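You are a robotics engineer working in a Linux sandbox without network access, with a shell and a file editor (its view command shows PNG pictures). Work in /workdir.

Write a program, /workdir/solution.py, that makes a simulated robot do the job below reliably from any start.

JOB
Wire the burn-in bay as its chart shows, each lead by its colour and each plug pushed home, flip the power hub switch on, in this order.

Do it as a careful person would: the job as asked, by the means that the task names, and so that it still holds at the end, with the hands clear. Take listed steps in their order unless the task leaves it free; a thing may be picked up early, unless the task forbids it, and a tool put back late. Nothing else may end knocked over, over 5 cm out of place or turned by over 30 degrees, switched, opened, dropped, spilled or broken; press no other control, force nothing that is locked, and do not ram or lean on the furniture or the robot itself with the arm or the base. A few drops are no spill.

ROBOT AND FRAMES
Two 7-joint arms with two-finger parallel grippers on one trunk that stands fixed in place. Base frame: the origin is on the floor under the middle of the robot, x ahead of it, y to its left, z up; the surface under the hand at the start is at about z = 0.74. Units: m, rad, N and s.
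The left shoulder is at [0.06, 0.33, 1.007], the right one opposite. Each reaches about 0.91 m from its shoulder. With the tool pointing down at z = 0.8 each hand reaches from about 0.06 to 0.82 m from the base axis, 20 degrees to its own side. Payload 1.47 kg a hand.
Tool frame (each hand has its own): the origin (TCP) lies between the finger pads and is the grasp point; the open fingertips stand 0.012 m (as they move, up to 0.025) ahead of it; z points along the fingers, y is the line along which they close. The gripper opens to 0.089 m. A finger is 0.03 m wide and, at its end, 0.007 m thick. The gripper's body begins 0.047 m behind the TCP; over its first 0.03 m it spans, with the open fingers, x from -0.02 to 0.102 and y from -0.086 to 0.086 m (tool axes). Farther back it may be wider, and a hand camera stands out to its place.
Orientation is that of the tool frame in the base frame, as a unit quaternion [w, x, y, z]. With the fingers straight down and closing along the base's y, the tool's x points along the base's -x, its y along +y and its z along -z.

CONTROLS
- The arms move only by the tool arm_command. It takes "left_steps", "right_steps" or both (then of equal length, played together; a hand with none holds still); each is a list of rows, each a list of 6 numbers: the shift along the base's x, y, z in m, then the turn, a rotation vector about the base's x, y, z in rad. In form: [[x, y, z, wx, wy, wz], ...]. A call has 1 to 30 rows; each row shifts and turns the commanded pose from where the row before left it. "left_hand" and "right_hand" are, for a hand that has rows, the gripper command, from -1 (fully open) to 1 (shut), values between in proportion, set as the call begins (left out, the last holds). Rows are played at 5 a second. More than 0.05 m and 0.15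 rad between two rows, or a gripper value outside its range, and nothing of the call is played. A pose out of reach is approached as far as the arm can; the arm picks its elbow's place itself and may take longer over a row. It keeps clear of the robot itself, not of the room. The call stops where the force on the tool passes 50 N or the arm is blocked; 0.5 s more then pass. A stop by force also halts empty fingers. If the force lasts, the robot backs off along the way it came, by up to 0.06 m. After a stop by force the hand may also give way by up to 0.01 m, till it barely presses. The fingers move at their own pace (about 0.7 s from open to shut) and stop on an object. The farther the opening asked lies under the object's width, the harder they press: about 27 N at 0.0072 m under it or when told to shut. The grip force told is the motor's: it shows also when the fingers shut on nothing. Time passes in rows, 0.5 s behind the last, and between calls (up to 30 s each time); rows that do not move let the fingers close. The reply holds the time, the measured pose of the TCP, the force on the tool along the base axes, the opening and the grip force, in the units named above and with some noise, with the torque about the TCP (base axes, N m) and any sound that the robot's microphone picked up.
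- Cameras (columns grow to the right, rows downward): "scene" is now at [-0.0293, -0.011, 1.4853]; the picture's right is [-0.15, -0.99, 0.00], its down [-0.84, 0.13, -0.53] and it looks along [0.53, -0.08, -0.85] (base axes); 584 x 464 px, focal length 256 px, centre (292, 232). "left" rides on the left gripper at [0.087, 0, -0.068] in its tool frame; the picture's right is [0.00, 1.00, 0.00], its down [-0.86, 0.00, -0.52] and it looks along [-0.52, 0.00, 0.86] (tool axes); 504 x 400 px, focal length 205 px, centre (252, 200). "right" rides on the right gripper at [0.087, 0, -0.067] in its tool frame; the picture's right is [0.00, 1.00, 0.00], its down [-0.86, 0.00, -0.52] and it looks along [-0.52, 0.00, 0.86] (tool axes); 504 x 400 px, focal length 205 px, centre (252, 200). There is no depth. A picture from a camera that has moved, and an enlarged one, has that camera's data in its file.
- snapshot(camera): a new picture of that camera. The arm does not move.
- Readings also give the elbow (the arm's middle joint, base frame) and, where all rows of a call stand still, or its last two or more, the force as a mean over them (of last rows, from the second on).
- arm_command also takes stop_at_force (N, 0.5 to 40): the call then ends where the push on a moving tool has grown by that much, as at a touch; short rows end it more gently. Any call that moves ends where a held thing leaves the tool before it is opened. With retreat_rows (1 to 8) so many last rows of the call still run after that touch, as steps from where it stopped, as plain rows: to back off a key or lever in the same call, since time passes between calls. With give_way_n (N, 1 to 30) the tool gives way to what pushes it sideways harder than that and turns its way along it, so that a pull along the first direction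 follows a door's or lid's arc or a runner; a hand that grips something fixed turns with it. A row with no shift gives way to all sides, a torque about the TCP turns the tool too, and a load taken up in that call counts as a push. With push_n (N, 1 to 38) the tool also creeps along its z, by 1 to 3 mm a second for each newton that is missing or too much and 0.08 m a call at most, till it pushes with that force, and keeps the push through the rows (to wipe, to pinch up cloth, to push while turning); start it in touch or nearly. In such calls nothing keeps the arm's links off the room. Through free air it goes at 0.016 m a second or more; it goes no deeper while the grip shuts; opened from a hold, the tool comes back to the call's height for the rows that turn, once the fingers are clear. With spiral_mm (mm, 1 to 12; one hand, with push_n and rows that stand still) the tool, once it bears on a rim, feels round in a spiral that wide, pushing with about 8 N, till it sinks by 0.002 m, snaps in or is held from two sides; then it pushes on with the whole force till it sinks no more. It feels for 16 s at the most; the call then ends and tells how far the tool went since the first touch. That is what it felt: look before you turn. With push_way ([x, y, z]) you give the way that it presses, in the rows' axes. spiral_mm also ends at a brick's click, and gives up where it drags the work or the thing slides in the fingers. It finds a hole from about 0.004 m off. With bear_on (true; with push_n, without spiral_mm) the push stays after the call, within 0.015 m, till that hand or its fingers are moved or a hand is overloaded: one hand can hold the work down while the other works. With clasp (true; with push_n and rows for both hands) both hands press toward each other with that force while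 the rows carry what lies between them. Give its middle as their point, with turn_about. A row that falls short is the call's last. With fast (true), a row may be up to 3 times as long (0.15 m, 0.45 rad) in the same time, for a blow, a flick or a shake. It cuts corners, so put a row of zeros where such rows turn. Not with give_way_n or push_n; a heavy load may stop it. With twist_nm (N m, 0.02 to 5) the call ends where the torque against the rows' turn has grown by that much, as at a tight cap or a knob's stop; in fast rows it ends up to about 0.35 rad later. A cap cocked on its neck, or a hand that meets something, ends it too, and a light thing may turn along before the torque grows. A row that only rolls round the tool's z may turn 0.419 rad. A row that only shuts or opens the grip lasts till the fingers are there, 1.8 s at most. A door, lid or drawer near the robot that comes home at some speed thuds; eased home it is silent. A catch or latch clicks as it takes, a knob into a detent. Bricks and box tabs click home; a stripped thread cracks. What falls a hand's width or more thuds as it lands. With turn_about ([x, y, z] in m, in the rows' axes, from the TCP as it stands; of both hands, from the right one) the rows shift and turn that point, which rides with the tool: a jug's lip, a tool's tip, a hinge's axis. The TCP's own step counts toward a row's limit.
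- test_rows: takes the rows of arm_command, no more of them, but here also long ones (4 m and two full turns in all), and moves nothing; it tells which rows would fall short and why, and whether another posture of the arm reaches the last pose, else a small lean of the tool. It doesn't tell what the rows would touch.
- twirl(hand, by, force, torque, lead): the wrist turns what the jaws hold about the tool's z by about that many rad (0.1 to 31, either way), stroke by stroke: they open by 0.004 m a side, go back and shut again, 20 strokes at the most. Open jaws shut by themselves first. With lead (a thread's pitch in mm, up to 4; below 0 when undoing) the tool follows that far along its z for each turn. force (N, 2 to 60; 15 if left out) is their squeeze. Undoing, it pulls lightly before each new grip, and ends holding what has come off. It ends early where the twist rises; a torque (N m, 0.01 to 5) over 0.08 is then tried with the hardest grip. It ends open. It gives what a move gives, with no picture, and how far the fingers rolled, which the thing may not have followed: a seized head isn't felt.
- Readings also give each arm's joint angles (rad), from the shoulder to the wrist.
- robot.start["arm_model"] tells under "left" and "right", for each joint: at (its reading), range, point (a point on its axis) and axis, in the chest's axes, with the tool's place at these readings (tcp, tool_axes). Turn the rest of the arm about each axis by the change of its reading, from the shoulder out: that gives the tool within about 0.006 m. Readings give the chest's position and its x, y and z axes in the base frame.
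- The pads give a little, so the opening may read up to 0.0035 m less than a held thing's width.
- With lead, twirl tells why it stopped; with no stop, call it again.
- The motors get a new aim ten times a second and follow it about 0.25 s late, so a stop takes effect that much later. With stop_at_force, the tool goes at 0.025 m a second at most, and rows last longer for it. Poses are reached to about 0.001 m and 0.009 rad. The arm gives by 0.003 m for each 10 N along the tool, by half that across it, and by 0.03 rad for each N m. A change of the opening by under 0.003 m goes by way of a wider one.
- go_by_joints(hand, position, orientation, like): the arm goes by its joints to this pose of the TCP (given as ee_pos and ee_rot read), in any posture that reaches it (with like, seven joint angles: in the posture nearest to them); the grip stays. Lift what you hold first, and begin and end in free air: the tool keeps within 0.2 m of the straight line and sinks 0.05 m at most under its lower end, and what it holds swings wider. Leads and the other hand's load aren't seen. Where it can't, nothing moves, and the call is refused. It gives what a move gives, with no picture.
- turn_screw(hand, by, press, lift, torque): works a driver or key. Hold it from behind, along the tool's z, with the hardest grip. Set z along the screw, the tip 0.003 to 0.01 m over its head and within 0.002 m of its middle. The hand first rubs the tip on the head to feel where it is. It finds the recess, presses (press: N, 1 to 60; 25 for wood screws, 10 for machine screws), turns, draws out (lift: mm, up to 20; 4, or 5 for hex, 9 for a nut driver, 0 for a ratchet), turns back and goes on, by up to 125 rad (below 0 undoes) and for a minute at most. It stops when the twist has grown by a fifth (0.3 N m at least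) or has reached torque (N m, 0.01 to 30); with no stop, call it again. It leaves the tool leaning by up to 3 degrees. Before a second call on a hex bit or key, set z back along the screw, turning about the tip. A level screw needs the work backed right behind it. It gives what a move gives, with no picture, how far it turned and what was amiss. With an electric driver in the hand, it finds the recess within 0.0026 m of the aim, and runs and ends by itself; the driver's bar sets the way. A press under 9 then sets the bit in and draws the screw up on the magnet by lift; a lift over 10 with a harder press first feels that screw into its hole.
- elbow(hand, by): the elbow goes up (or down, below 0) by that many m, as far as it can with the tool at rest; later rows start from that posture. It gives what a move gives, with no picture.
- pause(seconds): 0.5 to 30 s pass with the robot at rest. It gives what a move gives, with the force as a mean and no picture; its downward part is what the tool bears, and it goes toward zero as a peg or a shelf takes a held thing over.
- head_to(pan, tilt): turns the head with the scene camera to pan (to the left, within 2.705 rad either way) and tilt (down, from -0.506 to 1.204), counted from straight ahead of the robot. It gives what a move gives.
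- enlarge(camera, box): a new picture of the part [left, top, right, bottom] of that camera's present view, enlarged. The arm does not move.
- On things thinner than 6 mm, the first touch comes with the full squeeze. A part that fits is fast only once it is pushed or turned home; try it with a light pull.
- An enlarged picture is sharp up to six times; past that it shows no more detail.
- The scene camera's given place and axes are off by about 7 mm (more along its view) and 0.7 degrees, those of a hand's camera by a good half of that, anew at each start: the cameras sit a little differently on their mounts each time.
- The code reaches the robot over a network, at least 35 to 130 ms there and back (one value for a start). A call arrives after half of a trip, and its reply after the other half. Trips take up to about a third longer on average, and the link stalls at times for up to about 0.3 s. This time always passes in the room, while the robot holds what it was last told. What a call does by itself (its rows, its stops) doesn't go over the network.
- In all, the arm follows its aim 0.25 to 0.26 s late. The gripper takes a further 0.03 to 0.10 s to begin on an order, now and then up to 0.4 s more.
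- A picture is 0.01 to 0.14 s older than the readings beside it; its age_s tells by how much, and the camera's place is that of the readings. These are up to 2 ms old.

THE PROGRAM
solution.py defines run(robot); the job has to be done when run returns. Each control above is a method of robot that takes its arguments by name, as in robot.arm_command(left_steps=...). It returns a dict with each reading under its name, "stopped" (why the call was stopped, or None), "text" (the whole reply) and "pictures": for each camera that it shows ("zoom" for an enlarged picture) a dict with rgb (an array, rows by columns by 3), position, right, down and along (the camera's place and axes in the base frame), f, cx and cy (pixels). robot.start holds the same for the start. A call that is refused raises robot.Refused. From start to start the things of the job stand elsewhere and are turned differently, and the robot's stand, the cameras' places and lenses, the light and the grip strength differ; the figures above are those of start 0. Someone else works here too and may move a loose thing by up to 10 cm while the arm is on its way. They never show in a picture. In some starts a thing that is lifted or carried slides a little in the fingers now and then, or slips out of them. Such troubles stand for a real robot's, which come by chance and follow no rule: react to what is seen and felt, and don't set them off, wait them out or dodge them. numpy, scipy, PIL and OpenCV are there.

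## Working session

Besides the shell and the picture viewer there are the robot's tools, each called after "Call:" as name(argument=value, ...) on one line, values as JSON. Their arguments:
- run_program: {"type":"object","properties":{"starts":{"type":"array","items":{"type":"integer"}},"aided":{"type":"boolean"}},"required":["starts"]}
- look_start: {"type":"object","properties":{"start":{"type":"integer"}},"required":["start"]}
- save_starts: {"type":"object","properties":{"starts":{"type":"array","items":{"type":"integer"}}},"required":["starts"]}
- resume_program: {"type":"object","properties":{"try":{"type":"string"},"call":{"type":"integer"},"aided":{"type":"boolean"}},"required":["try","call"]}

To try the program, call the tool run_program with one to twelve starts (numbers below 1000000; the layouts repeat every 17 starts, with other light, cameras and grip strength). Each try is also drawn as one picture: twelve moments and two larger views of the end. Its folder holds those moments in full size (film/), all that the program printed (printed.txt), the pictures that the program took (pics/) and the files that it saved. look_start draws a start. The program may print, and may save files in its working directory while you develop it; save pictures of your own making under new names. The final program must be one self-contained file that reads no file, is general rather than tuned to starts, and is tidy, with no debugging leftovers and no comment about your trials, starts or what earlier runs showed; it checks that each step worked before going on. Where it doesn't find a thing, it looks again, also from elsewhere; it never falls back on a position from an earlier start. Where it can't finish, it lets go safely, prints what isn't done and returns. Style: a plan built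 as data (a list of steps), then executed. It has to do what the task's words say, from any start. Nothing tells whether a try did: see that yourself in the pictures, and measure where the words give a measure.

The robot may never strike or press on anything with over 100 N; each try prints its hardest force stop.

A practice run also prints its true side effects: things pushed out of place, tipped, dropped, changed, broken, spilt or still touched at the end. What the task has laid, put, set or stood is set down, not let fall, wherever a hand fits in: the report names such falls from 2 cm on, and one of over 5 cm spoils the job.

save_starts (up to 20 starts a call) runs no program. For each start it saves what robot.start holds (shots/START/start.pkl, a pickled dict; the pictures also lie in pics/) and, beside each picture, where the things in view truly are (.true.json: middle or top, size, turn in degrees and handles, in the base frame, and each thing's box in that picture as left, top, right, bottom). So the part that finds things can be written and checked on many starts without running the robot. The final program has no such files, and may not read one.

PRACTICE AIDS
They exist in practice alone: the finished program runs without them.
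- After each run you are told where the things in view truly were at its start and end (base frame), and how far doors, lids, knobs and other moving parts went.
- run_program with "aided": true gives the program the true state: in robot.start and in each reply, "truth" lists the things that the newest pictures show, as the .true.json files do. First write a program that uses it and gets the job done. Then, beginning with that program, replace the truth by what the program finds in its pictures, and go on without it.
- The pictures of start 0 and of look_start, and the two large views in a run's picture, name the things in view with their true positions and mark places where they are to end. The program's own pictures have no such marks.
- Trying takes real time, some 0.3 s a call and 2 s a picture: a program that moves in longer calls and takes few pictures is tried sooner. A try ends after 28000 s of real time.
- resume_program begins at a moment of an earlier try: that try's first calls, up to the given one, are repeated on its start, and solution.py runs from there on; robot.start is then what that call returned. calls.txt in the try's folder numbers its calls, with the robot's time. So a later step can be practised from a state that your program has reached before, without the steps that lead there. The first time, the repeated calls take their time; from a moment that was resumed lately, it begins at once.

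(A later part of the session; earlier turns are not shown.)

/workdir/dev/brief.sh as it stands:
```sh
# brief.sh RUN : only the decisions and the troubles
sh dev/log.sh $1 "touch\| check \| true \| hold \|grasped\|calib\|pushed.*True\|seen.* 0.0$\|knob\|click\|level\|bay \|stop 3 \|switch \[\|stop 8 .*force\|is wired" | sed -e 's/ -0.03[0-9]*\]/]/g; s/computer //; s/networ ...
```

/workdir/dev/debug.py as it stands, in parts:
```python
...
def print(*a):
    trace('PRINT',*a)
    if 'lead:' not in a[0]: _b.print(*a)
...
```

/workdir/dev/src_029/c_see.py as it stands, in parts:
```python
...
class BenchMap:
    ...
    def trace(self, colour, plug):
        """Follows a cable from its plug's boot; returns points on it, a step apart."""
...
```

```bash
cd /workdir && sed -n 381,720p dev/src/d_job.py; cat dev/debug.py
```

```text
            snapped = self.snaps_in(arm, spiral)
            trace("pushed", (arm.hand.origin - home) * 1000, snapped)
            if not snapped and (home - arm.hand.origin) @ way < shape.tip / 2:
                arm.move(gap=shape.width + 0.004, rest=3)
                arm.move(gap=0.0, rest=4)
                snapped = self.snaps_in(arm, 2)
                trace("again", (arm.hand.origin - home) * 1000, snapped)
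            if snapped:
                return True
            arm.shift(-way * (shape.tip + 0.005), step=0.003)
        return False

    def push_home(self, arm, socket):
        """Takes a square hold on the rear of a plug in its socket, pushes it to the stop and lets go."""
        shape, home = SHAPES[socket.kind], self.home(socket)
        x, y, _ = home.into(arm.place)
        grip = home.out([min(x, -GRIP_BACK) - 0.003, y, GRIP_HEIGHT - shape.height / 2])
        arm.move(gap=shape.width + 0.009, rest=3)
        arm.move(grip, [home.yaw, 0, 0], step=0.002, stop_at_force=SNAG_FORCE)
        arm.move(gap=0.0, rest=4)
        trace("home", home.into(arm.hand.origin) * 1000, arm.gap)
        arm.shift(0.02 * home.axes[:, 0], step=0.001, stop_at_force=16)
        trace("home", home.into(arm.hand.origin) * 1000, arm.gap)
        arm.move(gap=shape.width + 0.009, rest=3)
        arm.shift(-0.002 * home.axes[:, 0])
        self.lift_off(arm)

    def fetch(self, arm, colour, shape, plug, socket, grip):
        """Picks a plug up and seats it."""
        held = self.grasp(arm, shape, plug, *grip)
        way_back = self.carry(arm, socket, -held.origin[2])
        seen = self.in_fingers(arm, colour, shape, arm.hand @ held, (0.002, 0.0005, 0.002, 0.01, 0.1))
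        if not self.insert(arm, shape, arm.hand.inverse() @ seen, socket):
            self.bring_down(arm, way_back)
            raise Trouble("the plug did not snap in")
        self.seated[socket] = colour
        self.push_home(arm, socket)

    # -------------------------------------------------------------- freeing a plug by its cable

    def course(self, bench, colour, plug, ends):
        """Points along a plug's cable; where that is lost, it is taken up from its other end."""
        count = int(self.cable_length(colour) / TRACE_STEP) - 20
        points = np.r_[[self.over(plug.out([-BODY - BOOT, 0, 0]), CABLE / 2)], bench.trace(colour, plug)[:count]]
        for end in ends:
            rest = bench.trace(colour, end)[20:21 + count - len(points)][::-1] if end is not plug else []
            if len(rest):
                points = np.r_[points, np.linspace(points[-1], rest[0], count + 1 - len(points) - len(rest)), rest]
        return points[1:]

    def pinches(self, bench, colour, plug, ends, least):
        """Places to pinch a plug's cable at least so far from the plug, the best first."""
        points, found = self.course(bench, colour, plug, ends), []
        for index in range(4, len(points) - 3):
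            grip, piece = facing(points[index], points[index - 3] - points[index + 3]), points[index - 3:index + 4]
            length = TRACE_STEP * index + BOOT + BODY
            chain = np.r_[[self.over(plug.origin, CABLE / 2)], points[index % 8:index + 1:8]]
            crowding = max(0.0, bench.area(bench.any, grip, (-0.017, 0.017), (-0.017, 0.017)) - 190)
            doubt = (length + (crowding + bench.under_fingers(bench.any, grip, 0.009, 0.014)) / 500
                     + 0.05 * self.setbacks_at(grip.origin)
                     + 0.2 * (1 - bench.values(bench.masks[colour], piece).mean()))
            if length < least or bench.values(bench.any, piece).mean() < 0.3 or not all(map(self.on_bench, piece)):
                continue
            lifted = not least and length < LIFTING_LENGTH and self.on_bench(plug.out([-BODY, 0, 0]))
            for arm, flip in product(self.arms, (0, np.pi)):
                hold = grip @ Frame(np.zeros(3), turn(flip))
                if arm.reaches(hold.origin, hold.yaw) and self.stance(hold, 0.02, AT_CABLE, CABLE_LEANS):
                    found.append((doubt + 0.01 * abs(arm.wrist(hold.origin, hold.yaw))
                                  + 0.1 * np.linalg.norm(hold.origin - arm.shoulder),
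                                  Pinch(length, chain, hold, arm, lifted)))
        return [pinch for _, pinch in sorted(found, key=lambda option: option[0])]

    def laying_place(self, bench, colour, plug, pinch, least):
        """Where to take a pinched cable so that its plug comes to lie in the open, at least so far off."""
        arm, start, options = pinch.arm, pinch.frame, []
        spans = [end.along - anchor.along for anchor in self.anchors(colour) for end in self.vacancies(colour)]
        clutter = cv2.blur(bench.any if pinch.lifted else np.maximum(bench.others(colour), bench.bulk), (51, 51))
        yaw = arm.bearing(start.origin) + arm.wrist(start.origin, start.yaw)
        for x, y, swing in product(np.arange(-0.28, -0.07 if pinch.lifted else -0.15, 0.02),
                                   np.arange(-0.25, 0.42, 0.03),
                                   np.arange(-3, 4) * np.pi / 8 if pinch.lifted else [0.0]):
            goal = Frame(self.over(self.bay.out([x, y, 0]), CABLE / 2), turn(yaw + swing))
            if arm.reaches(goal.origin, goal.yaw) and abs(yaw + swing - arm.bearing(goal.origin)) < np.pi:
                end = goal @ start.inverse() @ plug if pinch.lifted else dragged(pinch.points, goal.origin)
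                depth, along, _ = self.bay.into(end.out([-BODY / 2, 0, 0]))
                reach = max([np.hypot(x, y - anchor.along) for anchor in self.anchors(colour)], default=0.0)
                # A lead that is made to point away from its socket twists, and rolls its plug over.
                twisting = sum(max(0.0, abs(wrap(end.yaw - self.bay.yaw - 0.8 * np.sign(span))) - 1.2)
                               for span in spans)
                cost = (np.linalg.norm(goal.origin - start.origin) + 0.1 * abs(swing)
                        + 4 * bench.values(clutter, end.out([[-BODY / 2, 0, 0]]))[0]
                        + 5 * max(0.0, least - np.linalg.norm(end.origin - plug.origin))
                        + 5 * max(0.0, reach + pinch.length - self.cable_length(colour))
                        + 3 * max(0.0, abs(depth + 0.18) - 0.09) + 3 * max(0.0, abs(along - 0.12) - 0.29)
                        + 0.03 * abs(wrap(end.yaw - self.bay.yaw)) + 0.1 * self.setbacks_at(end.origin)
                        + 0.2 * twisting + 1.5 * arm.folding(goal.origin))
                options.append((cost, goal, end))
        best = [(cost + 0.3 * (not any(self.can_fetch(other, end, socket, 0.05)
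                                       for other in self.arms for socket in self.vacancies(colour))), goal)
                for cost, goal, end in sorted(options, key=lambda option: option[0])[:60]
                if self.stance(goal, 0.02, leans=[0.0])]
        return min(best, key=lambda option: option[0])[1] if best else None

    def pinch_cable(self, colour, pinch):
        """Measures the cable from over it and closes the fingers on it."""
        arm, options = pinch.arm, []
        self.setbacks.append(pinch.frame.origin)
        self.hover(arm, pinch.frame.origin, pinch.frame.yaw, 0.016)
        close = self.look_down(arm, pinch.frame, (-0.04, 0.04), (-0.05, 0.05))
        for offset, opening in product(np.arange(-0.012, 0.0121, 0.001), (0.014, 0.022)):
            grip = shifted(pinch.frame, 0, offset)
            held = close.area(close.masks[colour], grip, (-0.012, 0.012), (-0.003, 0.003))
            hand = self.stance(grip, opening, AT_CABLE, CABLE_LEANS)
            if hand and held > 40:
                options.append((5 * close.under_fingers(close.any, grip, 0.0, opening) - held
                                + 1000 * (opening + abs(offset)), hand, opening))
        if not options:
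            raise Trouble("the cable is not where it was")
        self.land(arm, *min(options, key=lambda option: option[0])[1:])
        arm.move(gap=0.0, rest=4)
        trace("pinch", arm.gap, arm.hand.origin, np.degrees(arm.angles[2]), min(o[0] for o in options))
        if not 0.002 < arm.gap < CABLE + 0.0015:
            raise Trouble("the fingers do not hold the cable alone")

    def tow(self, bench, colour, plug, ends, least=0.0):
        """Takes a plug into the open by its cable: lifted clear and laid down trailing, or dragged.

        With a least length, that much of the lead is drawn out from under what lies over it.
        False if the cable offers no hold.
        """
        for pinch in self.pinches(bench, colour, plug, ends, least)[:8]:
            goal = self.laying_place(bench, colour, plug, pinch, max(least, 0.04))
            if goal:
                break
        else:
            return False
        arm, start = pinch.arm, pinch.frame
        trace("tow", pinch.length, pinch.lifted, self.bay.into(start.origin), np.degrees(start.yaw), arm.side, self.bay.into(goal.origin), np.degrees(goal.yaw))
        self.pinch_cable(colour, pinch)
        lift = 0.9 * pinch.length if pinch.lifted else 0.03
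        toward = start.into(plug.origin) * [1, 1, 0] if pinch.lifted else np.zeros(3)
        angles = np.array([arm.angles[0] + wrap(goal.yaw - start.yaw), 0, 0])
        route = [(self.over(arm.place, GRIP_HEIGHT + lift), arm.angles)]
        route += [(self.over(goal.out(ahead * toward), GRIP_HEIGHT + share * lift), angles)
                  for ahead, share in ((0.5, 1.0), (0.15, 0.55))]
        self.bring_down(arm, route + [(self.over(goal.origin, GRIP_HEIGHT + 0.006), angles)])
        return True

    def straddle(self, socket, depth):
        """Comes down with open fingers round the plug in a socket, which is so deep in; returns the arm."""
        shape, home = SHAPES[socket.kind], self.home(socket)
        grip = home.out([min(depth, 0.0) - GRIP_BACK, 0, GRIP_HEIGHT - shape.height / 2])
        arm = min(self.arms, key=lambda arm: np.linalg.norm(grip - arm.shoulder))
        self.hover(arm, grip, home.yaw, shape.width + 0.022)
        if not arm.move(grip, step=0.004, stop_at_force=4):
            raise Trouble("the fingers came down on something")
        return arm

    def draw_out(self, socket):
        """Unplugs a lead that lies bunched by the devices, and draws it out across the bench."""
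        arm, side = self.straddle(socket, 0.0), np.sign(BLUE_BOX["along"] - socket.along)
        arm.move(gap=0.0, rest=4)
        if not arm.shift(-0.025 * self.bay.axes[:, 0], step=0.002, stop_at_force=20):
            raise Trouble("the plug does not come out")
        del self.seated[socket]
        self.setbacks, self.lifts = [], 0
        stops = [self.bay.out([x, socket.along + side * y, 0]) for x, y in ((-STAND_OFF, 0), (-0.2, 0.08), (-0.25, 0.25))]
        self.bring_down(arm, [(self.over(place, CARRY_HEIGHT), np.array([self.bay.yaw + side * yaw, 0, 0]))
                              for place, yaw in zip(stops, (0.5, 1.7, 1.7))])

    # ------------------------------------------------------------------------ wiring a lead

    def cable_length(self, colour):
        first, second = self.wiring[colour]
        return abs(first.along - second.along) + LEAD_SLACK

    def anchors(self, colour):
        return [socket for socket, seated in self.seated.items() if seated == colour]

    def vacancies(self, colour):
        return [socket for socket in self.wiring[colour] if socket not in self.seated]

    def stranded(self, colour, twin, socket):
        """Whether a plug would stay too near the devices once the other end is in this socket."""
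        span = np.linalg.norm(shifted(self.home(socket), -STAND_OFF).origin - twin.origin)
        return span < 0.75 * self.cable_length(colour) and not self.stance(shifted(twin, -GRIP_BACK), 0.024)

    def barriers(self, colour, socket):
        """The wired leads that this lead has to cross over on the way out to a socket of its own."""
        def inside(other, end):
            return min(s.along for s in self.wiring[other]) < end.along < max(s.along for s in self.wiring[other])

        return [other for other in set(self.seated.values()) - {colour}
                if not inside(other, socket) and any(inside(other, end) for end in self.wiring[colour])]

    def plug_in(self, colour, bench, plugs):
        """Seats one more plug of a lead, or else makes one easier to get at."""
        sockets = self.vacancies(colour)
        shape, loose = SHAPES[sockets[0].kind], [plug for _, plug in plugs[:len(sockets)]]
        ends = loose + [self.home(socket) for socket in self.anchors(colour)]
        plug, socket, arm = self.choose(bench, colour, plugs, sockets, shape)
        setbacks = self.setbacks_at(plug.origin)
        trace(colour, len(plugs), self.bay.into(plug.origin), np.degrees(plug.yaw), socket.name, arm.side, setbacks)
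        for twin in loose:
            if twin is not plug and len(sockets) > 1 and self.lifts < 2 and self.stranded(colour, twin, socket):
                self.lifts += 1
                if self.tow(bench, colour, twin, ends):
                    return
        self.setbacks.append(plug.origin)
        if setbacks % 2 or not self.can_fetch(arm, plug, socket, shape.width):
            if not self.tow(bench, colour, plug, ends) and setbacks and self.anchors(colour):
                self.draw_out(*self.anchors(colour))
            return
        close, seen = self.look_closely(arm, colour, shape, plug)
        grip = self.plan_grip(close, shape, seen)
        crossed = max(close.crossing(set(HUES) - {colour}, colour, shape, seen, 0.0),
                      close.crossing(self.barriers(colour, socket), colour, shape, seen, 0.07))
        trace("seen", seen.origin, np.degrees(seen.yaw), grip and np.array([grip[1], grip[0].origin[2] - self.level, np.degrees(angles_of(grip[0].axes)[2])]), crossed)
        if crossed and self.draws < 2:
            self.draws += 1
            if self.tow(bench, colour, plug, ends, crossed + 0.02):
                return
        if not (grip and arm.reaches(grip[0].origin, grip[0].yaw)):
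            raise Trouble("the hand cannot get at the plug")
        self.fetch(arm, colour, shape, seen, socket, grip)

    def attempt(self, what, action, *arguments):
        """Tries an action, and leaves the fingers empty and off the bench whatever comes of it."""
        try:
            action(*arguments)
        except Trouble as trouble:
            print(f"{what}: {trouble}")
        for arm in self.arms:
            self.put_down(arm)

    def wire(self, colour):
        self.setbacks, self.lifts, self.draws = [], 0, 0
        for _ in range(TRIES):
            empty = self.vacancies(colour)
            bench, plugs = self.find_plugs(colour, SHAPES[empty[0].kind]) if empty else (None, [])
            if not plugs:
                return
            self.attempt(f"{colour} lead", self.plug_in, colour, bench, plugs)

    def plug_at(self, socket):
        """The frame of a socket's plug, counted from its home; None if it is not in the socket."""
        home = self.home(socket)
        picture = self.rig.close_up("scene", home.out(box_corners((-0.05, 0.01), (-0.03, 0.03), [0])))
        seen, filled = fit_plug(picture, self.seated[socket], SHAPES[socket.kind], home,
                                (0.004, 0.002, 0.0002, 0.15, 0.02))
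        trace("check", socket.name, home.into(seen.origin) * 1000, np.degrees((home.inverse() @ seen).yaw), filled)
        return home.inverse() @ seen if filled > 0.6 else None

    def press_in(self, socket, loose):
        self.push_home(self.straddle(socket, loose.origin[0]), socket)

    def check_wiring(self):
        """Looks at every plug, and puts right those that are not home."""
        pressed = set()
        for repairs_left in (3, 2, 1, 0):
            self.clear_hands()
            plugs = {socket: self.plug_at(socket) for socket in self.seated}
            self.seated = {socket: self.seated[socket] for socket, plug in plugs.items() if plug}
            loose = [socket for socket in self.seated
                     if max(-plugs[socket].origin[0] / 0.0012, abs(plugs[socket].yaw) / 0.12)
                     > (1.7 if socket in pressed else 1.0)]
            faulty = [colour for colour, ends in self.wiring.items()
                      if any(socket in loose or socket not in self.seated for socket in ends)]
            if not faulty:
                return
            if repairs_left:
                for socket in loose:
                    self.attempt(socket.name, self.press_in, socket, plugs[socket])
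                    pressed.add(socket)
                for colour in faulty:
                    self.wire(colour)
        raise Trouble(f"not every plug is home ({', '.join(faulty)})")

    # --------------------------------------------------------------------------- the switch

    def knob_shift(self):
        """How far the red knob stands from OFF toward ON."""
        knob = Frame(self.bay.out(KNOB_OFF), self.bay.axes)
        picture = self.rig.close_up("scene", knob.out(box_corners((-0.03, 0.03), (-0.05, 0.04), [0])))
        ys = np.arange(-0.035, 0.02, 0.0005)
        red = picture.sample(plane_grid(knob, [0, 1, 0], [1, 0, 0], ys, np.arange(-0.015, 0.015, 0.0005)),
                             Colours(picture).lead("red")).sum(0)
        trace("knob", red.sum(), -red @ ys / red.sum())
        if red.sum() < 200:
            raise Trouble("the knob is not in sight")
        return -red @ ys / red.sum()

    def switch_on(self):
        arm, shift = self.rig.arms["right"], self.knob_shift()
        for force in (8, 15, 25):
            beside = KNOB_OFF + [0, (KNOB_THICKNESS + FINGER_WIDTH) / 2, FINGER_REACH - 0.004]
            start = self.bay.out(beside + [0, 0.008 - shift, 0])
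            self.hover(arm, start, self.bay.yaw - np.pi / 2, 0.0)
            if arm.move(start, step=0.004, stop_at_force=5):
                arm.move(self.bay.out(beside - [0, KNOB_TRAVEL + 0.003, 0]), step=0.002, stop_at_force=force)
                trace("switch", self.bay.into(arm.hand.origin) - beside, self.rig.sounds[-2:], arm.read("wrist_force"))
                arm.shift(self.bay.axes[:, 1] * 0.005)
            self.clear_hands()
            shift = self.knob_shift()
            if shift > KNOB_TRAVEL - 0.003:
                return
        raise Trouble("the knob does not go to ON")


Step = namedtuple("Step", "name action arguments")
PLAN = [
    Step("find the bay", Job.find_bay, ()),
    Step("read the chart", Job.read_wiring, ()),
    *[Step(f"calibrate the {side} camera", Job.calibrate, (side,)) for side in ("right", "left")],
    Step("feel the bench's height", Job.feel_bench, ()),
    *[Step(f"wire the {colour} lead", Job.wire, (colour,)) for colour in HUES],
    Step("check that every plug is home", Job.check_wiring, ()),
    Step("switch the power hub on", Job.switch_on, ()),
]


def run(robot):
    job = Job(robot)
    for index, step in enumerate(PLAN):
        try:
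            step.action(job, *step.arguments)
        except Trouble as trouble:
            print(f"Stopped: {trouble}. Not done: {'; '.join(s.name for s in PLAN[index:])}.")
            break
    else:
        print("The bay is wired and the power hub is on.")
    job.clear_hands()


import time as _time, builtins as _b
np.set_printoptions(precision=3, suppress=True, linewidth=200)
_T0=_time.time();_N=[0,0.0];_F=open('trace.txt','w')
def trace(*a):
    _b.print(f"[{_N[0]} {_time.time()-_T0:.0f}s]",*[round(float(x),4) if isinstance(x,(float,np.floating)) else x for x in a],file=_F,flush=True)
def print(*a):
    trace('PRINT',*a)
    if 'lead:' not in a[0]: _b.print(*a)
_call=Rig.call
def _c(self,control,**k):
    r=_call(self,control,**k);_N[0]+=1
    if r.get('stopped') and 'stop_at_force' not in k:
        if 'it sank' not in r['stopped']: trace('STOPPED',control,r['stopped'])
    elif r.get('stopped') and k['stop_at_force'] not in (6,): trace('stop',k['stop_at_force'],r['stopped'][:90])
    for l in r.get('text','').splitlines():
        if ('heard' in l and 'snap' not in l) or 'leant' in l or 'short' in l: trace('TEXT',l[:200])
    if 'right_elbow' in r and r['right_elbow'][1]<-0.345 and _N[0]>2: trace('ELBOW',control,np.array(r['right_elbow']),np.array(r['right_ee_pos']))
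    if 'truth' in r and control in('enlarge',) and k['camera']!='scene':
        a=self.arms[k['camera']]
        for o in r['truth']:
            if o['name'].endswith('plug') and np.linalg.norm((np.array(o['centre'])-a.hand.origin)[:2])<0.02:
                tip={'p':.009,'y':.013,'g':.013}.get(o['name'][0],.01);y=np.radians(o['yaw']+90)
                sh=np.array(o['centre'])+heading(y)*(0.038-tip)/2
                trace('  true',o['name'],sh,round(np.degrees(wrap(y))),o['tilt'],'in hand',a.hand.into(sh)*1000)
    return r
Rig.call=_c
_fb=Job.feel_bench
def _f(self):
    _fb(self)
    trace('bay',np.r_[self.bay.origin,self.bay.yaw]*1000)
    for k,v in self.rig.errors.items(): trace('calib',k,v*1000)
PLAN=[s._replace(action=_f) if s.action is _fb else s for s in PLAN]
```

```bash
cd /workdir && ls runs | grep 029 && grep -n "orange" -A400 runs/029_start69/trace.txt | sed -n 1,70p | cut -c1-200
```

```text
029_start100
029_start69
029_start70
029_start72
029_start75
029_start76
029_start77
029_start78
029_start80
029_start82
029_start83
029_start97
99:[258 486s] orange 5 [-0.235  0.089 -0.032] 105.0598 white computer 12 V right 0
100-[258 486s] travel right -0.295 [-0.853 -1.026  1.181  2.352  0.924  1.436 -1.962]
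101:[261 489s]   true orange plug [ 0.358 -0.091  0.746] 108 90 in hand [  19.087    2.874 -113.038]
102-[261 491s] seen [ 0.358 -0.091  0.746] 107.5677 [0.023 0.026 0.   ] 0.084
103-[261 491s] tow 0.19 False [-0.199 -0.101 -0.036] -56.8103 right [-0.28   0.38  -0.036] -56.8103
104-[262 492s] travel right -0.295 [-1.098 -0.9    1.048  2.484  0.778  1.314  0.473]
105-[269 501s] pinch 0.0029 [ 0.396 -0.282  0.766] 0.0 -69.9844
106:[282 555s] orange 6 [-0.15   0.183 -0.032] -79.9402 power hub C right 0
107:[285 558s]   true orange plug [0.437 0.032 0.749] 100 79 in hand [ -11.587   -3.869 -110.183]
108-[285 559s] seen [0.443 0.006 0.746] -73.8778 [0.018 0.029 0.   ] 0.0
109-[289 568s] grasped 0.0122 [ 18.126  -0.    -23.127]
110:[295 587s]   true orange plug [ 0.476 -0.217  0.78 ] 177 83 in hand [ -9.027   0.854 -21.484]
111-[295 588s] hold [ 0.155 -0.255 -0.428] [-0.376  6.799  0.   ] 0.9877
112-[297 597s] touch [-6.651 -0.006  0.394] [0.2208, -0.3019, 1.256]
113-[298 609s] pushed [-0.351 -1.306  3.694] False
114-[301 616s] STOPPED arm_command stopped in row 5 (right hand): the held thing left the tool; the commanded pose is now the measured one
115-[301 616s] again [ 3.649 -0.606  7.494] False
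116-[304 620s] touch [-13.421   0.697   2.808] [0.1981, -0.2994, 1.2686]
117-[305 624s] pushed [4.279 0.797 7.708] False
118-[308 635s] again [4.179 0.497 8.508] False
119:[312 642s] PRINT orange lead: the plug did not snap in
120:[319 649s] orange 7 [-0.286  0.078 -0.032] 130.0598 white computer 12 V right 0
121-[319 649s] travel right -0.295 [-0.541 -0.9    1.036  2.495  0.772  1.312 -2.244]
122:[322 653s]   true orange plug [ 0.325 -0.123  0.746] -52 90 in hand [  -7.454   -0.39  -113.8  ]
123-[322 654s] seen [ 0.309 -0.101  0.746] 128.3018 [0.023 0.026 0.   ] 0.0
124-[326 658s] grasped 0.0122 [ 18.961  -0.    -20.835]
125:[332 681s]   true orange plug [ 0.478 -0.35   0.778] -179 90 in hand [ -7.759  -0.182 -20.316]
126-[332 681s] hold [ 0.304 -0.226 -0.292] [-0.276  0.391  0.   ] 0.9915
127-[334 688s] touch [-7.237 -0.458 -0.263] [0.2268, -0.1253, 1.1499]
128-[335 694s] pushed [-0.137 -0.858  0.937] True
129-[338 697s] home [-22.101  -0.281  20.233] 0.0118
130-[339 698s] stop 16 stopped in row 8 (right hand): the force on the tool changed by as much as was asked; the 
131-[339 698s] home [-21.901  -0.282  20.433] 0.0118
132:[345 703s] orange 8 [-0.022 -0.199 -0.032] -39.9402 power hub C right 0
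133-[345 704s] tow 0.098 True [-0.1   -0.17  -0.036] -65.7245 right [-0.16  -0.01  -0.036] -43.2245
134-[345 704s] travel right -0.295 [-1.699 -0.9    1.348  2.162  0.895  1.367  0.422]
135:[348 707s] PRINT orange lead: the cable is not where it was
136:[351 710s] orange 8 [-0.055 -0.167 -0.032] 35.0598 power hub C right 0
137-[351 710s] travel right -0.295 [-1.831 -0.9    1.433  2.048  0.911  1.379 -1.332]
138:[354 713s] PRINT orange lead: no plug lies where one seemed to
139:[357 717s] orange 7 [-0.124 -0.065 -0.032] 85.0598 power hub C right 0
140-[357 717s] travel right -0.295 [-1.412 -0.9    1.291  2.234  0.879  1.357 -2.01 ]
141:[360 720s] PRINT orange lead: no plug lies where one seemed to
142:[363 723s] orange 7 [-0.133 -0.12  -0.032] 130.0598 power hub C right 0
143-[363 723s] travel right -0.295 [-1.533 -0.9    1.289  2.236  0.879  1.357 -2.919]
144:[366 727s] PRINT orange lead: no plug lies where one seemed to
145:[369 730s] orange 8 [-0.089 -0.193 -0.032] -64.9402 power hub C right 0
146-[369 731s] travel right -0.295 [-1.727 -0.9    1.358  2.148  0.897  1.368  0.397]
147:[372 733s] PRINT orange lead: no plug lies where one seemed to
148:[375 736s] orange 7 [-0.022 -0.199 -0.032] -39.9402 power hub C right 1
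149-[375 737s] tow 0.114 True [-0.106 -0.155 -0.036] -63.8158 right [-0.22  -0.13  -0.036] -63.8158
150-[375 737s] travel right -0.295 [-1.64  -0.9    1.33   2.185  0.89   1.364  0.419]
151-[381 744s] stop 5 stopped in row 5 (right hand): the force on the tool changed by as much as was asked; the 
152-[382 746s] pinch 0.0024 [ 0.482 -0.338  0.769] 0.0973 204.2074
153-[384 754s] stop 5.0 stopped in row 6 (right hand): the force on the tool changed by as much as was asked; the 
154-[386 761s] stop 4 stopped in row 26 (right hand): the force on the tool changed by as much as was asked; the
155:[393 773s] orange 9 [-0.147 -0.169 -0.032] 165.0598 power hub C right 0
156-[393 773s] tow 0.082 True [-0.065 -0.197 -0.036] -14.4637 right [-0.12  -0.19  -0.036] -81.9637
157:[396 777s] PRINT orange lead: the cable is not where it was
158:[399 780s] orange 9 [-0.102 -0.037 -0.032] 45.0598 power hub C right 0
159-[399 780s] travel right -0.295 [-1.405 -0.9    1.337  2.175  0.892  1.365 -1.234]
160:[402 783s] PRINT orange lead: no plug lies where one seemed to
161:[405 786s] orange 8 [-0.147 -0.169 -0.032] 165.0598 power hub C right 1
162-[405 787s] tow 0.082 True [-0.065 -0.197 -0.036] -14.9414 right [-0.12  -0.19  -0.036] -82.4414
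163:[408 790s] PRINT orange lead: the cable is not where it was
164:[411 793s] orange 9 [-0.164 -0.109 -0.032] -124.9402 power hub C right 0
165:[414 796s] PRINT orange lead: no plug lies where one seemed to
166:[417 799s] orange 9 [-0.147 -0.169 -0.032] 165.0598 power hub C right 2
167-[417 800s] tow 0.178 False [-0.154 -0.095 -0.036] 63.0778 right [-0.16  -0.1   -0.036] 63.0778
168-[417 800s] travel right -0.295 [-1.289 -0.867  1.2    2.338  0.824  1.317 -1.625]
```

```bash
cd /workdir && sed -n 1,110p runs/029_start80/trace.txt | cut -c1-190 | grep -v "travel\|spare"; cat dev/mkprobe.py dev/probe_head.py dev/brief2.sh
```

```text
[48 91s] stop 3 stopped in row 19 (left hand): the force on the tool changed by as much as was asked; the 
[48 91s] level True 0.7402 0.7408 [0.5, -0.6, -0.1]
[49 92s] bay [ 594.07  -180.426  778.25    -1.792]
[49 92s] calib left [ 2.797  1.364  0.881 -3.979 -1.161  4.053]
[49 92s] calib right [ 3.287  3.689 -0.492 -3.07  -1.245 12.224]
[49 92s] calib scene [  0.976   3.414 -21.202  -9.774   9.053  16.132]
[52 96s] purple 3 [-0.098  0.177 -0.033] -120.1027 drive dock USB left 0
[55 100s]   true purple plug [ 0.496 -0.006  0.744] -120 90 in hand [  21.772    0.715 -118.218]
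[55 102s] seen [ 0.495 -0.006  0.745] -119.5274 [0.027 0.026 0.   ] 0.0
[59 106s] grasped 0.0159 [ 17.893   0.    -22.924]
[65 125s]   true purple plug [0.502 0.211 0.779] -1 90 in hand [ 17.252  -0.102 -23.535]
[65 126s] hold [-0.357 -0.703  0.129] [-0.189 -1.619 -0.   ] 0.9956
[67 132s] touch [-5.042 -0.438 -0.091] [0.2109, 0.2594, 1.2535]
[68 136s] pushed [ 1.758 -0.938  1.309] True
[71 141s] home [-20.173   0.291  20.95 ] 0.016
[72 143s] stop 16 stopped in row 9 (left hand): the force on the tool changed by as much as was asked; the c
[72 143s] home [-19.773   0.091  21.25 ] 0.016
[78 150s] purple 3 [-0.144  0.208 -0.033] -95.1027 black computer USB left 0
[81 154s]   true purple plug [0.434 0.043 0.749] 175 87 in hand [   4.943  -20.721 -113.289]
[81 155s] PRINT purple lead: no plug lies where one seemed to
[84 159s] purple 3 [-0.144  0.208 -0.033] -95.1027 black computer USB left 3
[84 159s] tow 0.054 True [-0.133  0.264 -0.036] 61.5023 right [-0.08   0.26  -0.036] 61.5023
[91 168s] pinch 0.0029 [0.457 0.086 0.765] 0.0 -81.1137
[103 187s] purple 1 [-0.104  0.212 -0.033] -105.1027 black computer USB left 0
[106 191s]   true purple plug [0.485 0.031 0.75 ] -109 88 in hand [  22.713   -7.353 -112.   ]
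[106 192s] seen [0.487 0.033 0.745] -105.722 [0.027 0.026 0.   ] 0.0
[110 196s] grasped 0.0093 [ 17.538  -0.    -23.348]
[110 196s] PRINT purple lead: the fingers do not hold the plug squarely
[117 205s] purple 2 [-0.104  0.212 -0.033] -105.1027 black computer USB left 1
[117 205s] tow 0.122 True [-0.058  0.328 -0.036] 43.8646 left [-0.1    0.35  -0.036] 43.8646
[124 214s] pinch 0.0031 [0.538 0.147 0.766] 0.0 -83.9974
[136 244s] purple 1 [-0.168  0.253 -0.033] -150.1027 black computer USB left 0
[139 246s]   true purple plug [0.447 0.086 0.748] 31 90 in hand [  -7.917   -0.353 -111.105]
[139 249s] seen [0.424 0.072 0.745] -148.5984 [0.027 0.026 0.   ] 0.0
[146 257s] grasped 0.0097 [ 18.394  -0.    -25.186]
[146 257s] PRINT purple lead: the fingers do not hold the plug squarely
[154 266s] purple 1 [-0.167  0.257 -0.033] -150.1027 black computer USB left 1
[154 267s] tow 0.054 True [-0.117  0.285 -0.036] 24.6451 left [-0.1    0.29  -0.036] 69.6451
[161 274s] pinch 0.0028 [0.478 0.105 0.766] 0.0 -84.9296
[173 291s] purple 1 [-0.13   0.235 -0.033] -120.1027 black computer USB left 0
[176 294s]   true purple plug [0.474 0.078 0.748] 62 90 in hand [  -4.624   -3.917 -113.114]
[176 295s] PRINT purple lead: no plug lies where one seemed to
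[179 298s] purple 1 [-0.13   0.235 -0.033] -120.1027 black computer USB left 3
[179 298s] tow 0.054 True [-0.099  0.283 -0.036] 49.8706 right [-0.08   0.26  -0.036] 72.3706
[186 306s] pinch 0.0027 [0.494 0.104 0.766] 0.0 -82.0623
[198 322s] purple 1 [-0.095  0.199 -0.033] -105.1027 black computer USB left 0
[201 325s]   true purple plug [0.504 0.046 0.749] 75 90 in hand [  -8.53    -3.039 -112.615]
[201 326s] PRINT purple lead: no plug lies where one seemed to
[204 330s] purple 1 [-0.095  0.199 -0.033] -105.1027 black computer USB left 3
[204 331s] tow 0.086 True [-0.065  0.284 -0.036] 61.0508 right [-0.08   0.35  -0.036] 61.0508
[211 340s] pinch 0.003 [0.529 0.105 0.766] 0.0 -79.6205
[223 360s] purple 2 [-0.141  0.264 -0.033] -130.1027 black computer USB left 1
[223 361s] tow 0.054 True [-0.104  0.308 -0.036] 46.5552 left [-0.08   0.29  -0.036] 69.0552
[230 367s] pinch 0.003 [0.491 0.128 0.767] 0.0 -80.4993
[242 386s] purple 2 [-0.113  0.223 -0.033] -115.1027 black computer USB left 2
[245 388s]   true purple plug [0.492 0.069 0.746] 66 90 in hand [  -9.528   -3.129 -113.716]
[245 389s] seen [0.481 0.043 0.745] -114.129 [0.027 0.026 0.   ] 0.0
[249 393s] grasped 0.0169 [ 18.388   0.    -23.5  ]
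[255 403s]   true purple plug [0.474 0.151 0.779] -180 90 in hand [ -9.6    -0.655 -22.601]
[255 404s] hold [-0.363 -1.046  0.416] [-0.51  -3.063  0.   ] 0.9969
[257 410s] touch [-8.953  0.468 -1.053] [0.2161, 0.2438, 1.2468]
[258 417s] pushed [ 0.847 -1.532  1.647] True
[261 421s] home [-21.464   0.588  21.45 ] 0.0161
[262 423s] stop 16 stopped in row 10 (left hand): the force on the tool changed by as much as was asked; the 
[262 423s] home [-19.863  -0.009  21.35 ] 0.0161
[268 431s] yellow 4 [-0.104  0.102 -0.032] -85.1027 black computer NET left 0
[271 433s]   true yellow plug [ 0.488 -0.077  0.746] -87 90 in hand [  18.199   -1.596 -114.603]
[271 434s] seen [ 0.486 -0.078  0.746] -89.9336 [0.026 0.029 0.   ] 0.0
[275 438s] grasped 0.0152 [ 18.081   0.    -22.276]
[281 451s]   true yellow plug [0.5   0.113 0.779] 0 91 in hand [ 16.709   0.079 -22.867]
[281 451s] hold [-0.959 -0.582  0.839] [-0.242 -2.701  0.   ] 0.9999
[283 458s] touch [-4.49  -0.541  1.326] [0.2203, 0.2275, 1.2356]
[284 464s] pushed [ 1.91  -1.441  2.226] True
[287 467s] home [-21.297  -0.212  20.45 ] 0.015
[288 468s] stop 16 stopped in row 9 (left hand): the force on the tool changed by as much as was asked; the c
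[288 468s] home [-21.196  -0.311  20.45 ] 0.015
[294 473s] yellow 4 [-0.149  0.12  -0.032] -95.1027 network switch 1 left 0
[297 476s]   true yellow plug [ 0.442 -0.06   0.746] -99 90 in hand [  19.908   -1.177 -115.175]
[297 478s] seen [ 0.442 -0.061  0.746] -98.643 [0.026 0.026 0.   ] 0.0
[301 482s] grasped 0.0152 [ 18.956  -0.    -21.389]
[307 491s]   true yellow plug [0.503 0.02  0.779] 0 90 in hand [ 18.7   -0.12 -21.2 ]
[307 491s] hold [-0.676 -0.561  0.506] [-0.262 -2.292  0.   ] 0.9998
[309 497s] touch [-4.864 -0.427  0.887] [0.2219, 0.1885, 1.2103]
[310 501s] pushed [ 1.636 -1.627  1.787] True
[313 505s] home [-20.332  -0.11   19.45 ] 0.015
[314 507s] stop 16 stopped in row 9 (left hand): the force on the tool changed by as much as was asked; the c
[314 507s] home [-20.132  -0.31   19.55 ] 0.015
[320 512s] green 3 [-0.057 -0.041 -0.032] 104.8973 white computer NET right 0
[320 513s] tow 0.234 False [-0.022 -0.263 -0.036] 73.1344 right [-0.26   0.05  -0.036] 73.1344
[327 522s] pinch 0.0029 [ 0.572 -0.444  0.766] -5.0 -77.2391
[333 549s] stop 4 stopped in row 2 (right hand): the force on the tool changed by as much as was asked; the 
[340 560s] green 4 [-0.03   0.096 -0.032] -0.1027 white computer NET right 0
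[343 562s]   true green plug [ 0.533 -0.085  0.749] -177 81 in hand [ -13.473   -1.613 -111.103]
[343 563s] seen [ 0.555 -0.083  0.746] 3.5906 [0.026 0.026 0.   ] 0.0
[346 567s] stop 5 stopped in row 5 (right hand): the force on the tool changed by as much as was asked; the 
[347 569s] stop 5 stopped in row 7 (right hand): the force on the tool changed by as much as was asked; the 
[347 569s] PRINT green lead: the fingers came down on something
[351 574s] green 4 [-0.073  0.11  -0.032] 34.8973 white computer NET right 0
[354 576s]   true green plug [ 0.499 -0.086  0.746] -147 91 in hand [  -9.867    0.823 -114.805]
[354 578s] seen [ 0.514 -0.074  0.746] 38.5662 [0.026 0.029 0.   ] 0.0
[357 582s] stop 5 stopped in row 5 (right hand): the force on the tool changed by as much as was asked; the 
[358 583s] stop 5 stopped in row 5 (right hand): the force on the tool changed by as much as was asked; the 
[358 583s] PRINT green lead: the fingers came down on something
[362 588s] green 4 [-0.033  0.094 -0.032] 9.8973 white computer NET right 1
[362 588s] tow 0.182 False [-0.199  0.026 -0.036] 33.7705 right [-0.24  -0.01  -0.036] 33.7705
[369 595s] pinch 0.0028 [ 0.395 -0.153  0.767] 0.0 -81.5437
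[375 608s] stop 4 stopped in row 2 (right hand): the force on the tool changed by as much as was asked; the 
# mkprobe.py RUN probe.py : solution.py = sources + debug + probe, with that run's calibration
import sys,re,glob
t=open(f'/workdir/runs/{sys.argv[1]}/trace.txt').read()
v=lambda s:[float(x) for x in s.split()]
bay=v(re.search(r'bay \[(.*)\]',t)[1]);err={k:v(x) for k,x in re.findall(r'calib (\w+) \[(.*)\]',t)}
src=''.join(open(f).read() for f in sorted(glob.glob('/workdir/dev/src/*.py'))+['/workdir/dev/debug.py','/workdir/dev/probe_head.py'])
open('/workdir/solution.py','w').write(src+f'\nBAY0={bay}\nERR0={err}\n'+open(sys.argv[2]).read())

def resumed(robot, bay, errors, seated=()):
    if not all(k in robot.start["pictures"] for k in ("left","right","scene")):
        pics = dict(robot.start["pictures"])
        for k in ("left","right","scene"):
            pics[k] = robot.snapshot(camera=k)["pictures"][k]
        start = dict(robot.start); start.update(robot.pause(seconds=0.5)); start["pictures"] = pics
        robot.start = start
    job = Job(robot)
    job.bay = Frame(np.array(bay[:3]) / 1000, turn(bay[3] / 1000))
    job.rig.errors = {k: np.array(v) / 1000 for k, v in errors.items()}
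    S = {s.name: s for s in SOCKETS}
    job.wiring = {"purple": (S["drive dock USB"], S["black computer USB"]), "yellow": (S["black computer NET"], S["network switch 1"]),
                  "green": (S["network switch 3"], S["white computer NET"]), "red": (S["black computer 12 V"], S["power hub A"]),
                  "orange": (S["power hub C"], S["white computer 12 V"])}
    job.seated = {s: c for c in seated for s in job.wiring[c]}
    return job, S
def truths(job, name):
    r = job.rig.call("snapshot", camera="scene")
    for o in r["truth"]:
        if o["name"] == name: trace("   T", o["centre"], o["yaw"], o["tilt"], o["foot_top_z"])
# brief2.sh RUN : only the steps that did not go straight through
sh dev/brief.sh $1 | grep -v "spare\|pinch 0.00[23]\| home \[\|stop 16 " | awk '{ if ($2 ~ /^(purple|yellow|green|red|orange)$/ && $3 ~ /^[0-9]+$/) { held=$0 } else { if (held!="") print held; held=""; print "   " $0 } }' | cut -c1-130
```

```bash
cd /workdir && sed -n 294,314p runs/029_start69/calls.txt | cut -c1-330; ls runs/029_start69 | head; df -h /workdir | tail -1
```

```text
294 608.4 s arm_command
295 608.5 s enlarge
296 612.7 s arm_command
297 614.7 s arm_command
298 627.1 s arm_command
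299 628.5 s arm_command
300 630.2 s arm_command
301 637.1 s arm_command
302 638.9 s arm_command
303 640.3 s arm_command
304 641.6 s arm_command
305 645.0 s arm_command
306 646.5 s arm_command
307 648.3 s arm_command
308 665.5 s arm_command
309 667.3 s arm_command
310 671.1 s arm_command
311 676.6 s arm_command
312 682.2 s arm_command
313 683.8 s arm_command
314 685.0 s arm_command
calls.txt
film
film.png
pics
printed.txt
solution.py
trace.txt
/dev/vda        252G  4.2G   77G   6% /
```

```bash
cd /workdir && tail -60 runs/029_start69/trace.txt | cut -c1-170 | grep -v "travel\|spare"
```

```text
[706 1194s] PRINT orange lead: no plug lies where one seemed to
[709 1198s] orange 7 [-0.022 -0.184 -0.032] 20.0598 power hub C right 1
[709 1199s] tow 0.126 True [-0.118 -0.143 -0.036] -51.0826 right [-0.2   -0.1   -0.036] -73.5826
[712 1202s] PRINT orange lead: the cable is not where it was
[715 1205s] orange 7 [-0.073 -0.025 -0.032] 0.0598 power hub C right 0
[722 1212s]   true orange plug [ 0.561 -0.217  0.775] -180 96 in hand [ -1.898   2.497 -85.495]
[722 1212s] seen [ 0.569 -0.217  0.745] -1.7963 None 0.0
[722 1212s] PRINT orange lead: the hand cannot get at the plug
[725 1216s] orange 7 [-0.038 -0.05  -0.032] -29.9402 power hub C right 0
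[732 1222s]   true orange plug [ 0.561 -0.217  0.775] -180 96 in hand [ -3.662  -7.985 -84.907]
[732 1223s] seen [ 0.568 -0.22   0.745] -2.3568 None 0.0
[732 1223s] PRINT orange lead: the hand cannot get at the plug
[735 1226s] orange 7 [-0.038 -0.05  -0.032] -29.9402 power hub C right 1
[735 1226s] tow 0.054 True [-0.089 -0.025 -0.036] -10.3747 right [-0.14   0.02  -0.036] 12.1253
[742 1235s] pinch 0.0025 [ 0.505 -0.208  0.766] 0.0 -63.0867
[754 1257s] orange 8 [-0.06   0.068 -0.032] 55.0598 power hub C right 0
[757 1260s]   true orange plug [ 0.501 -0.131  0.768] -125 84 in hand [-18.794  15.168 -90.767]
[761 1263s]   true orange plug [ 0.501 -0.131  0.768] -125 84 in hand [  2.241  -2.03  -91.804]
[761 1264s] seen [ 0.512 -0.116  0.746] 51.5713 [0.018 0.029 0.   ] 0.0
[765 1276s] grasped 0.0117 [ 17.862   0.    -23.765]
[771 1288s]   true orange plug [ 0.486 -0.218  0.779] -178 81 in hand [  1.764  -0.492 -22.004]
[771 1289s] hold [ 8.832  0.302 -4.529] [ 0.199 13.193  0.   ] 0.9996
[773 1297s] touch [-12.533   1.159  -0.543] [0.1965, -0.2479, 1.2581]
[774 1301s] pushed [-6.033  0.759 -1.343] False
[777 1308s] touch [-6.816  0.165 -2.122] [0.1798, -0.2522, 1.2672]
[778 1313s] pushed [-0.816  0.565 -2.422] True
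[781 1316s] home [-37.061   0.534  20.233] 0.0123
[782 1319s] stop 16 stopped in row 9 (right hand): the force on the tool changed by as much as was asked; the 
[782 1319s] home [-36.462   0.134  19.333] 0.0115
[788 1325s] check drive dock USB [ 0.79   1.172 -0.227] 0.6779 0.9723
[789 1326s] check black computer USB [ 1.104  0.753 -0.298] 0.5627 0.9823
[790 1327s] check black computer NET [ 0.619  0.42  -0.121] 0.4201 0.9651
[791 1328s] check network switch 1 [-0.4    0.234 -0.123] -0.7188 0.9782
[792 1329s] check white computer NET [-0.803  0.414 -0.105] -3.0047 0.9804
[793 1329s] check network switch 3 [ 0.132  0.225 -0.355] 0.336 0.9884
[794 1330s] check black computer 12 V [ 0.117  0.297 -0.074] 0.2175 0.9796
[795 1331s] check power hub A [-2.128  0.334  0.225] -1.8452 0.9954
[796 1332s] check white computer 12 V [-1.319  0.375  0.197] -0.2409 0.9662
[797 1333s] check power hub C [-0.592  0.15   0.161] -0.1747 0.965
[803 1339s] home [-24.083  -0.079  20.933] 0.0119
[804 1341s] stop 16 stopped in row 9 (right hand): the force on the tool changed by as much as was asked; the 
[804 1341s] home [-23.383   0.12   20.833] 0.0119
[810 1348s] check drive dock USB [ 0.785  1.183 -0.239] 0.6282 0.9735
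[811 1349s] check black computer USB [ 1.097  0.769 -0.298] 0.5696 0.9822
[812 1349s] check black computer NET [ 0.521  0.427 -0.122] 0.4358 0.9655
[813 1350s] check network switch 1 [-0.404  0.232 -0.119] -0.731 0.9775
[814 1351s] check white computer NET [-0.761  0.374 -0.128] -3.0954 0.9802
[815 1352s] check network switch 3 [ 0.142  0.218 -0.358] 0.3048 0.9888
[816 1353s] check black computer 12 V [ 0.155  0.302 -0.103] 0.2715 0.9789
[817 1353s] check power hub A [-1.661  0.202  0.197] -0.3665 0.9949
[818 1354s] check white computer 12 V [-1.292  0.362  0.195] -0.2785 0.9665
[819 1355s] check power hub C [-0.627  0.156  0.18 ] -0.1361 0.9667
[820 1356s] knob 1912.3979 -0.0013
[824 1361s] TEXT heard: click
[824 1361s] switch [-0.001 -0.015 -0.001] ['heard: snap', 'heard: click'] [1.0, 4.0, 0.8]
[828 1365s] knob 1908.8931 0.014
[828 1365s] PRINT The bay is wired and the power hub is on.
```

```bash
cd /workdir && cat > dev/t_chk2.py <<'E'
import glob,re,numpy as np,collections
D=collections.defaultdict(list)
for f in sorted(glob.glob('runs/02[1379]_*/trace.txt')):
    L=[l for l in open(f) if ' check ' in l]
    n=len(L)//10
    for i,l in enumerate(L):
        m=re.search(r'check (.*) \[(.*)\] (\S+) (\S+)',l)
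        v=[float(x) for x in m[2].split()]
        if i>=len(L)-10: D[m[1]].append((v[0],v[1],float(m[3]),float(m[4])))
        if v[0]<-1.2 or abs(float(m[3]))>6.8 or float(m[4])<0.8: print(f.split('/')[1],i//10,'of',n,m[1],v,m[3],m[4])
for k,v in D.items():
    v=np.array(v);print(k.ljust(22),'x %.2f..%.2f mean %.2f  y %.2f..%.2f yaw %.1f..%.1f fill>%.2f'%(v[:,0].min(),v[:,0].max(),v[:,0].mean(),v[:,1].min(),v[:,1].max(),v[:,2].min(),v[:,2].max(),v[:,3].min()))
E
python dev/t_chk2.py
```

```text
021_start19 0 of 2 white computer NET [-2.121, -0.077, -0.172] 0.6754 0.9869
021_start25 1 of 2 power hub A [-2.446, 0.319, 0.172] -0.1372 0.9953
021_start25 2 of 2 power hub A [-1.528, 0.372, 0.053] -0.4301 0.9962Traceback (most recent call last):
  File "/workdir/dev/t_chk2.py", line 8, in <module>
    v=[float(x) for x in m[2].split()]
                         ~^^^
TypeError: 'NoneType' object is not subscriptable
```

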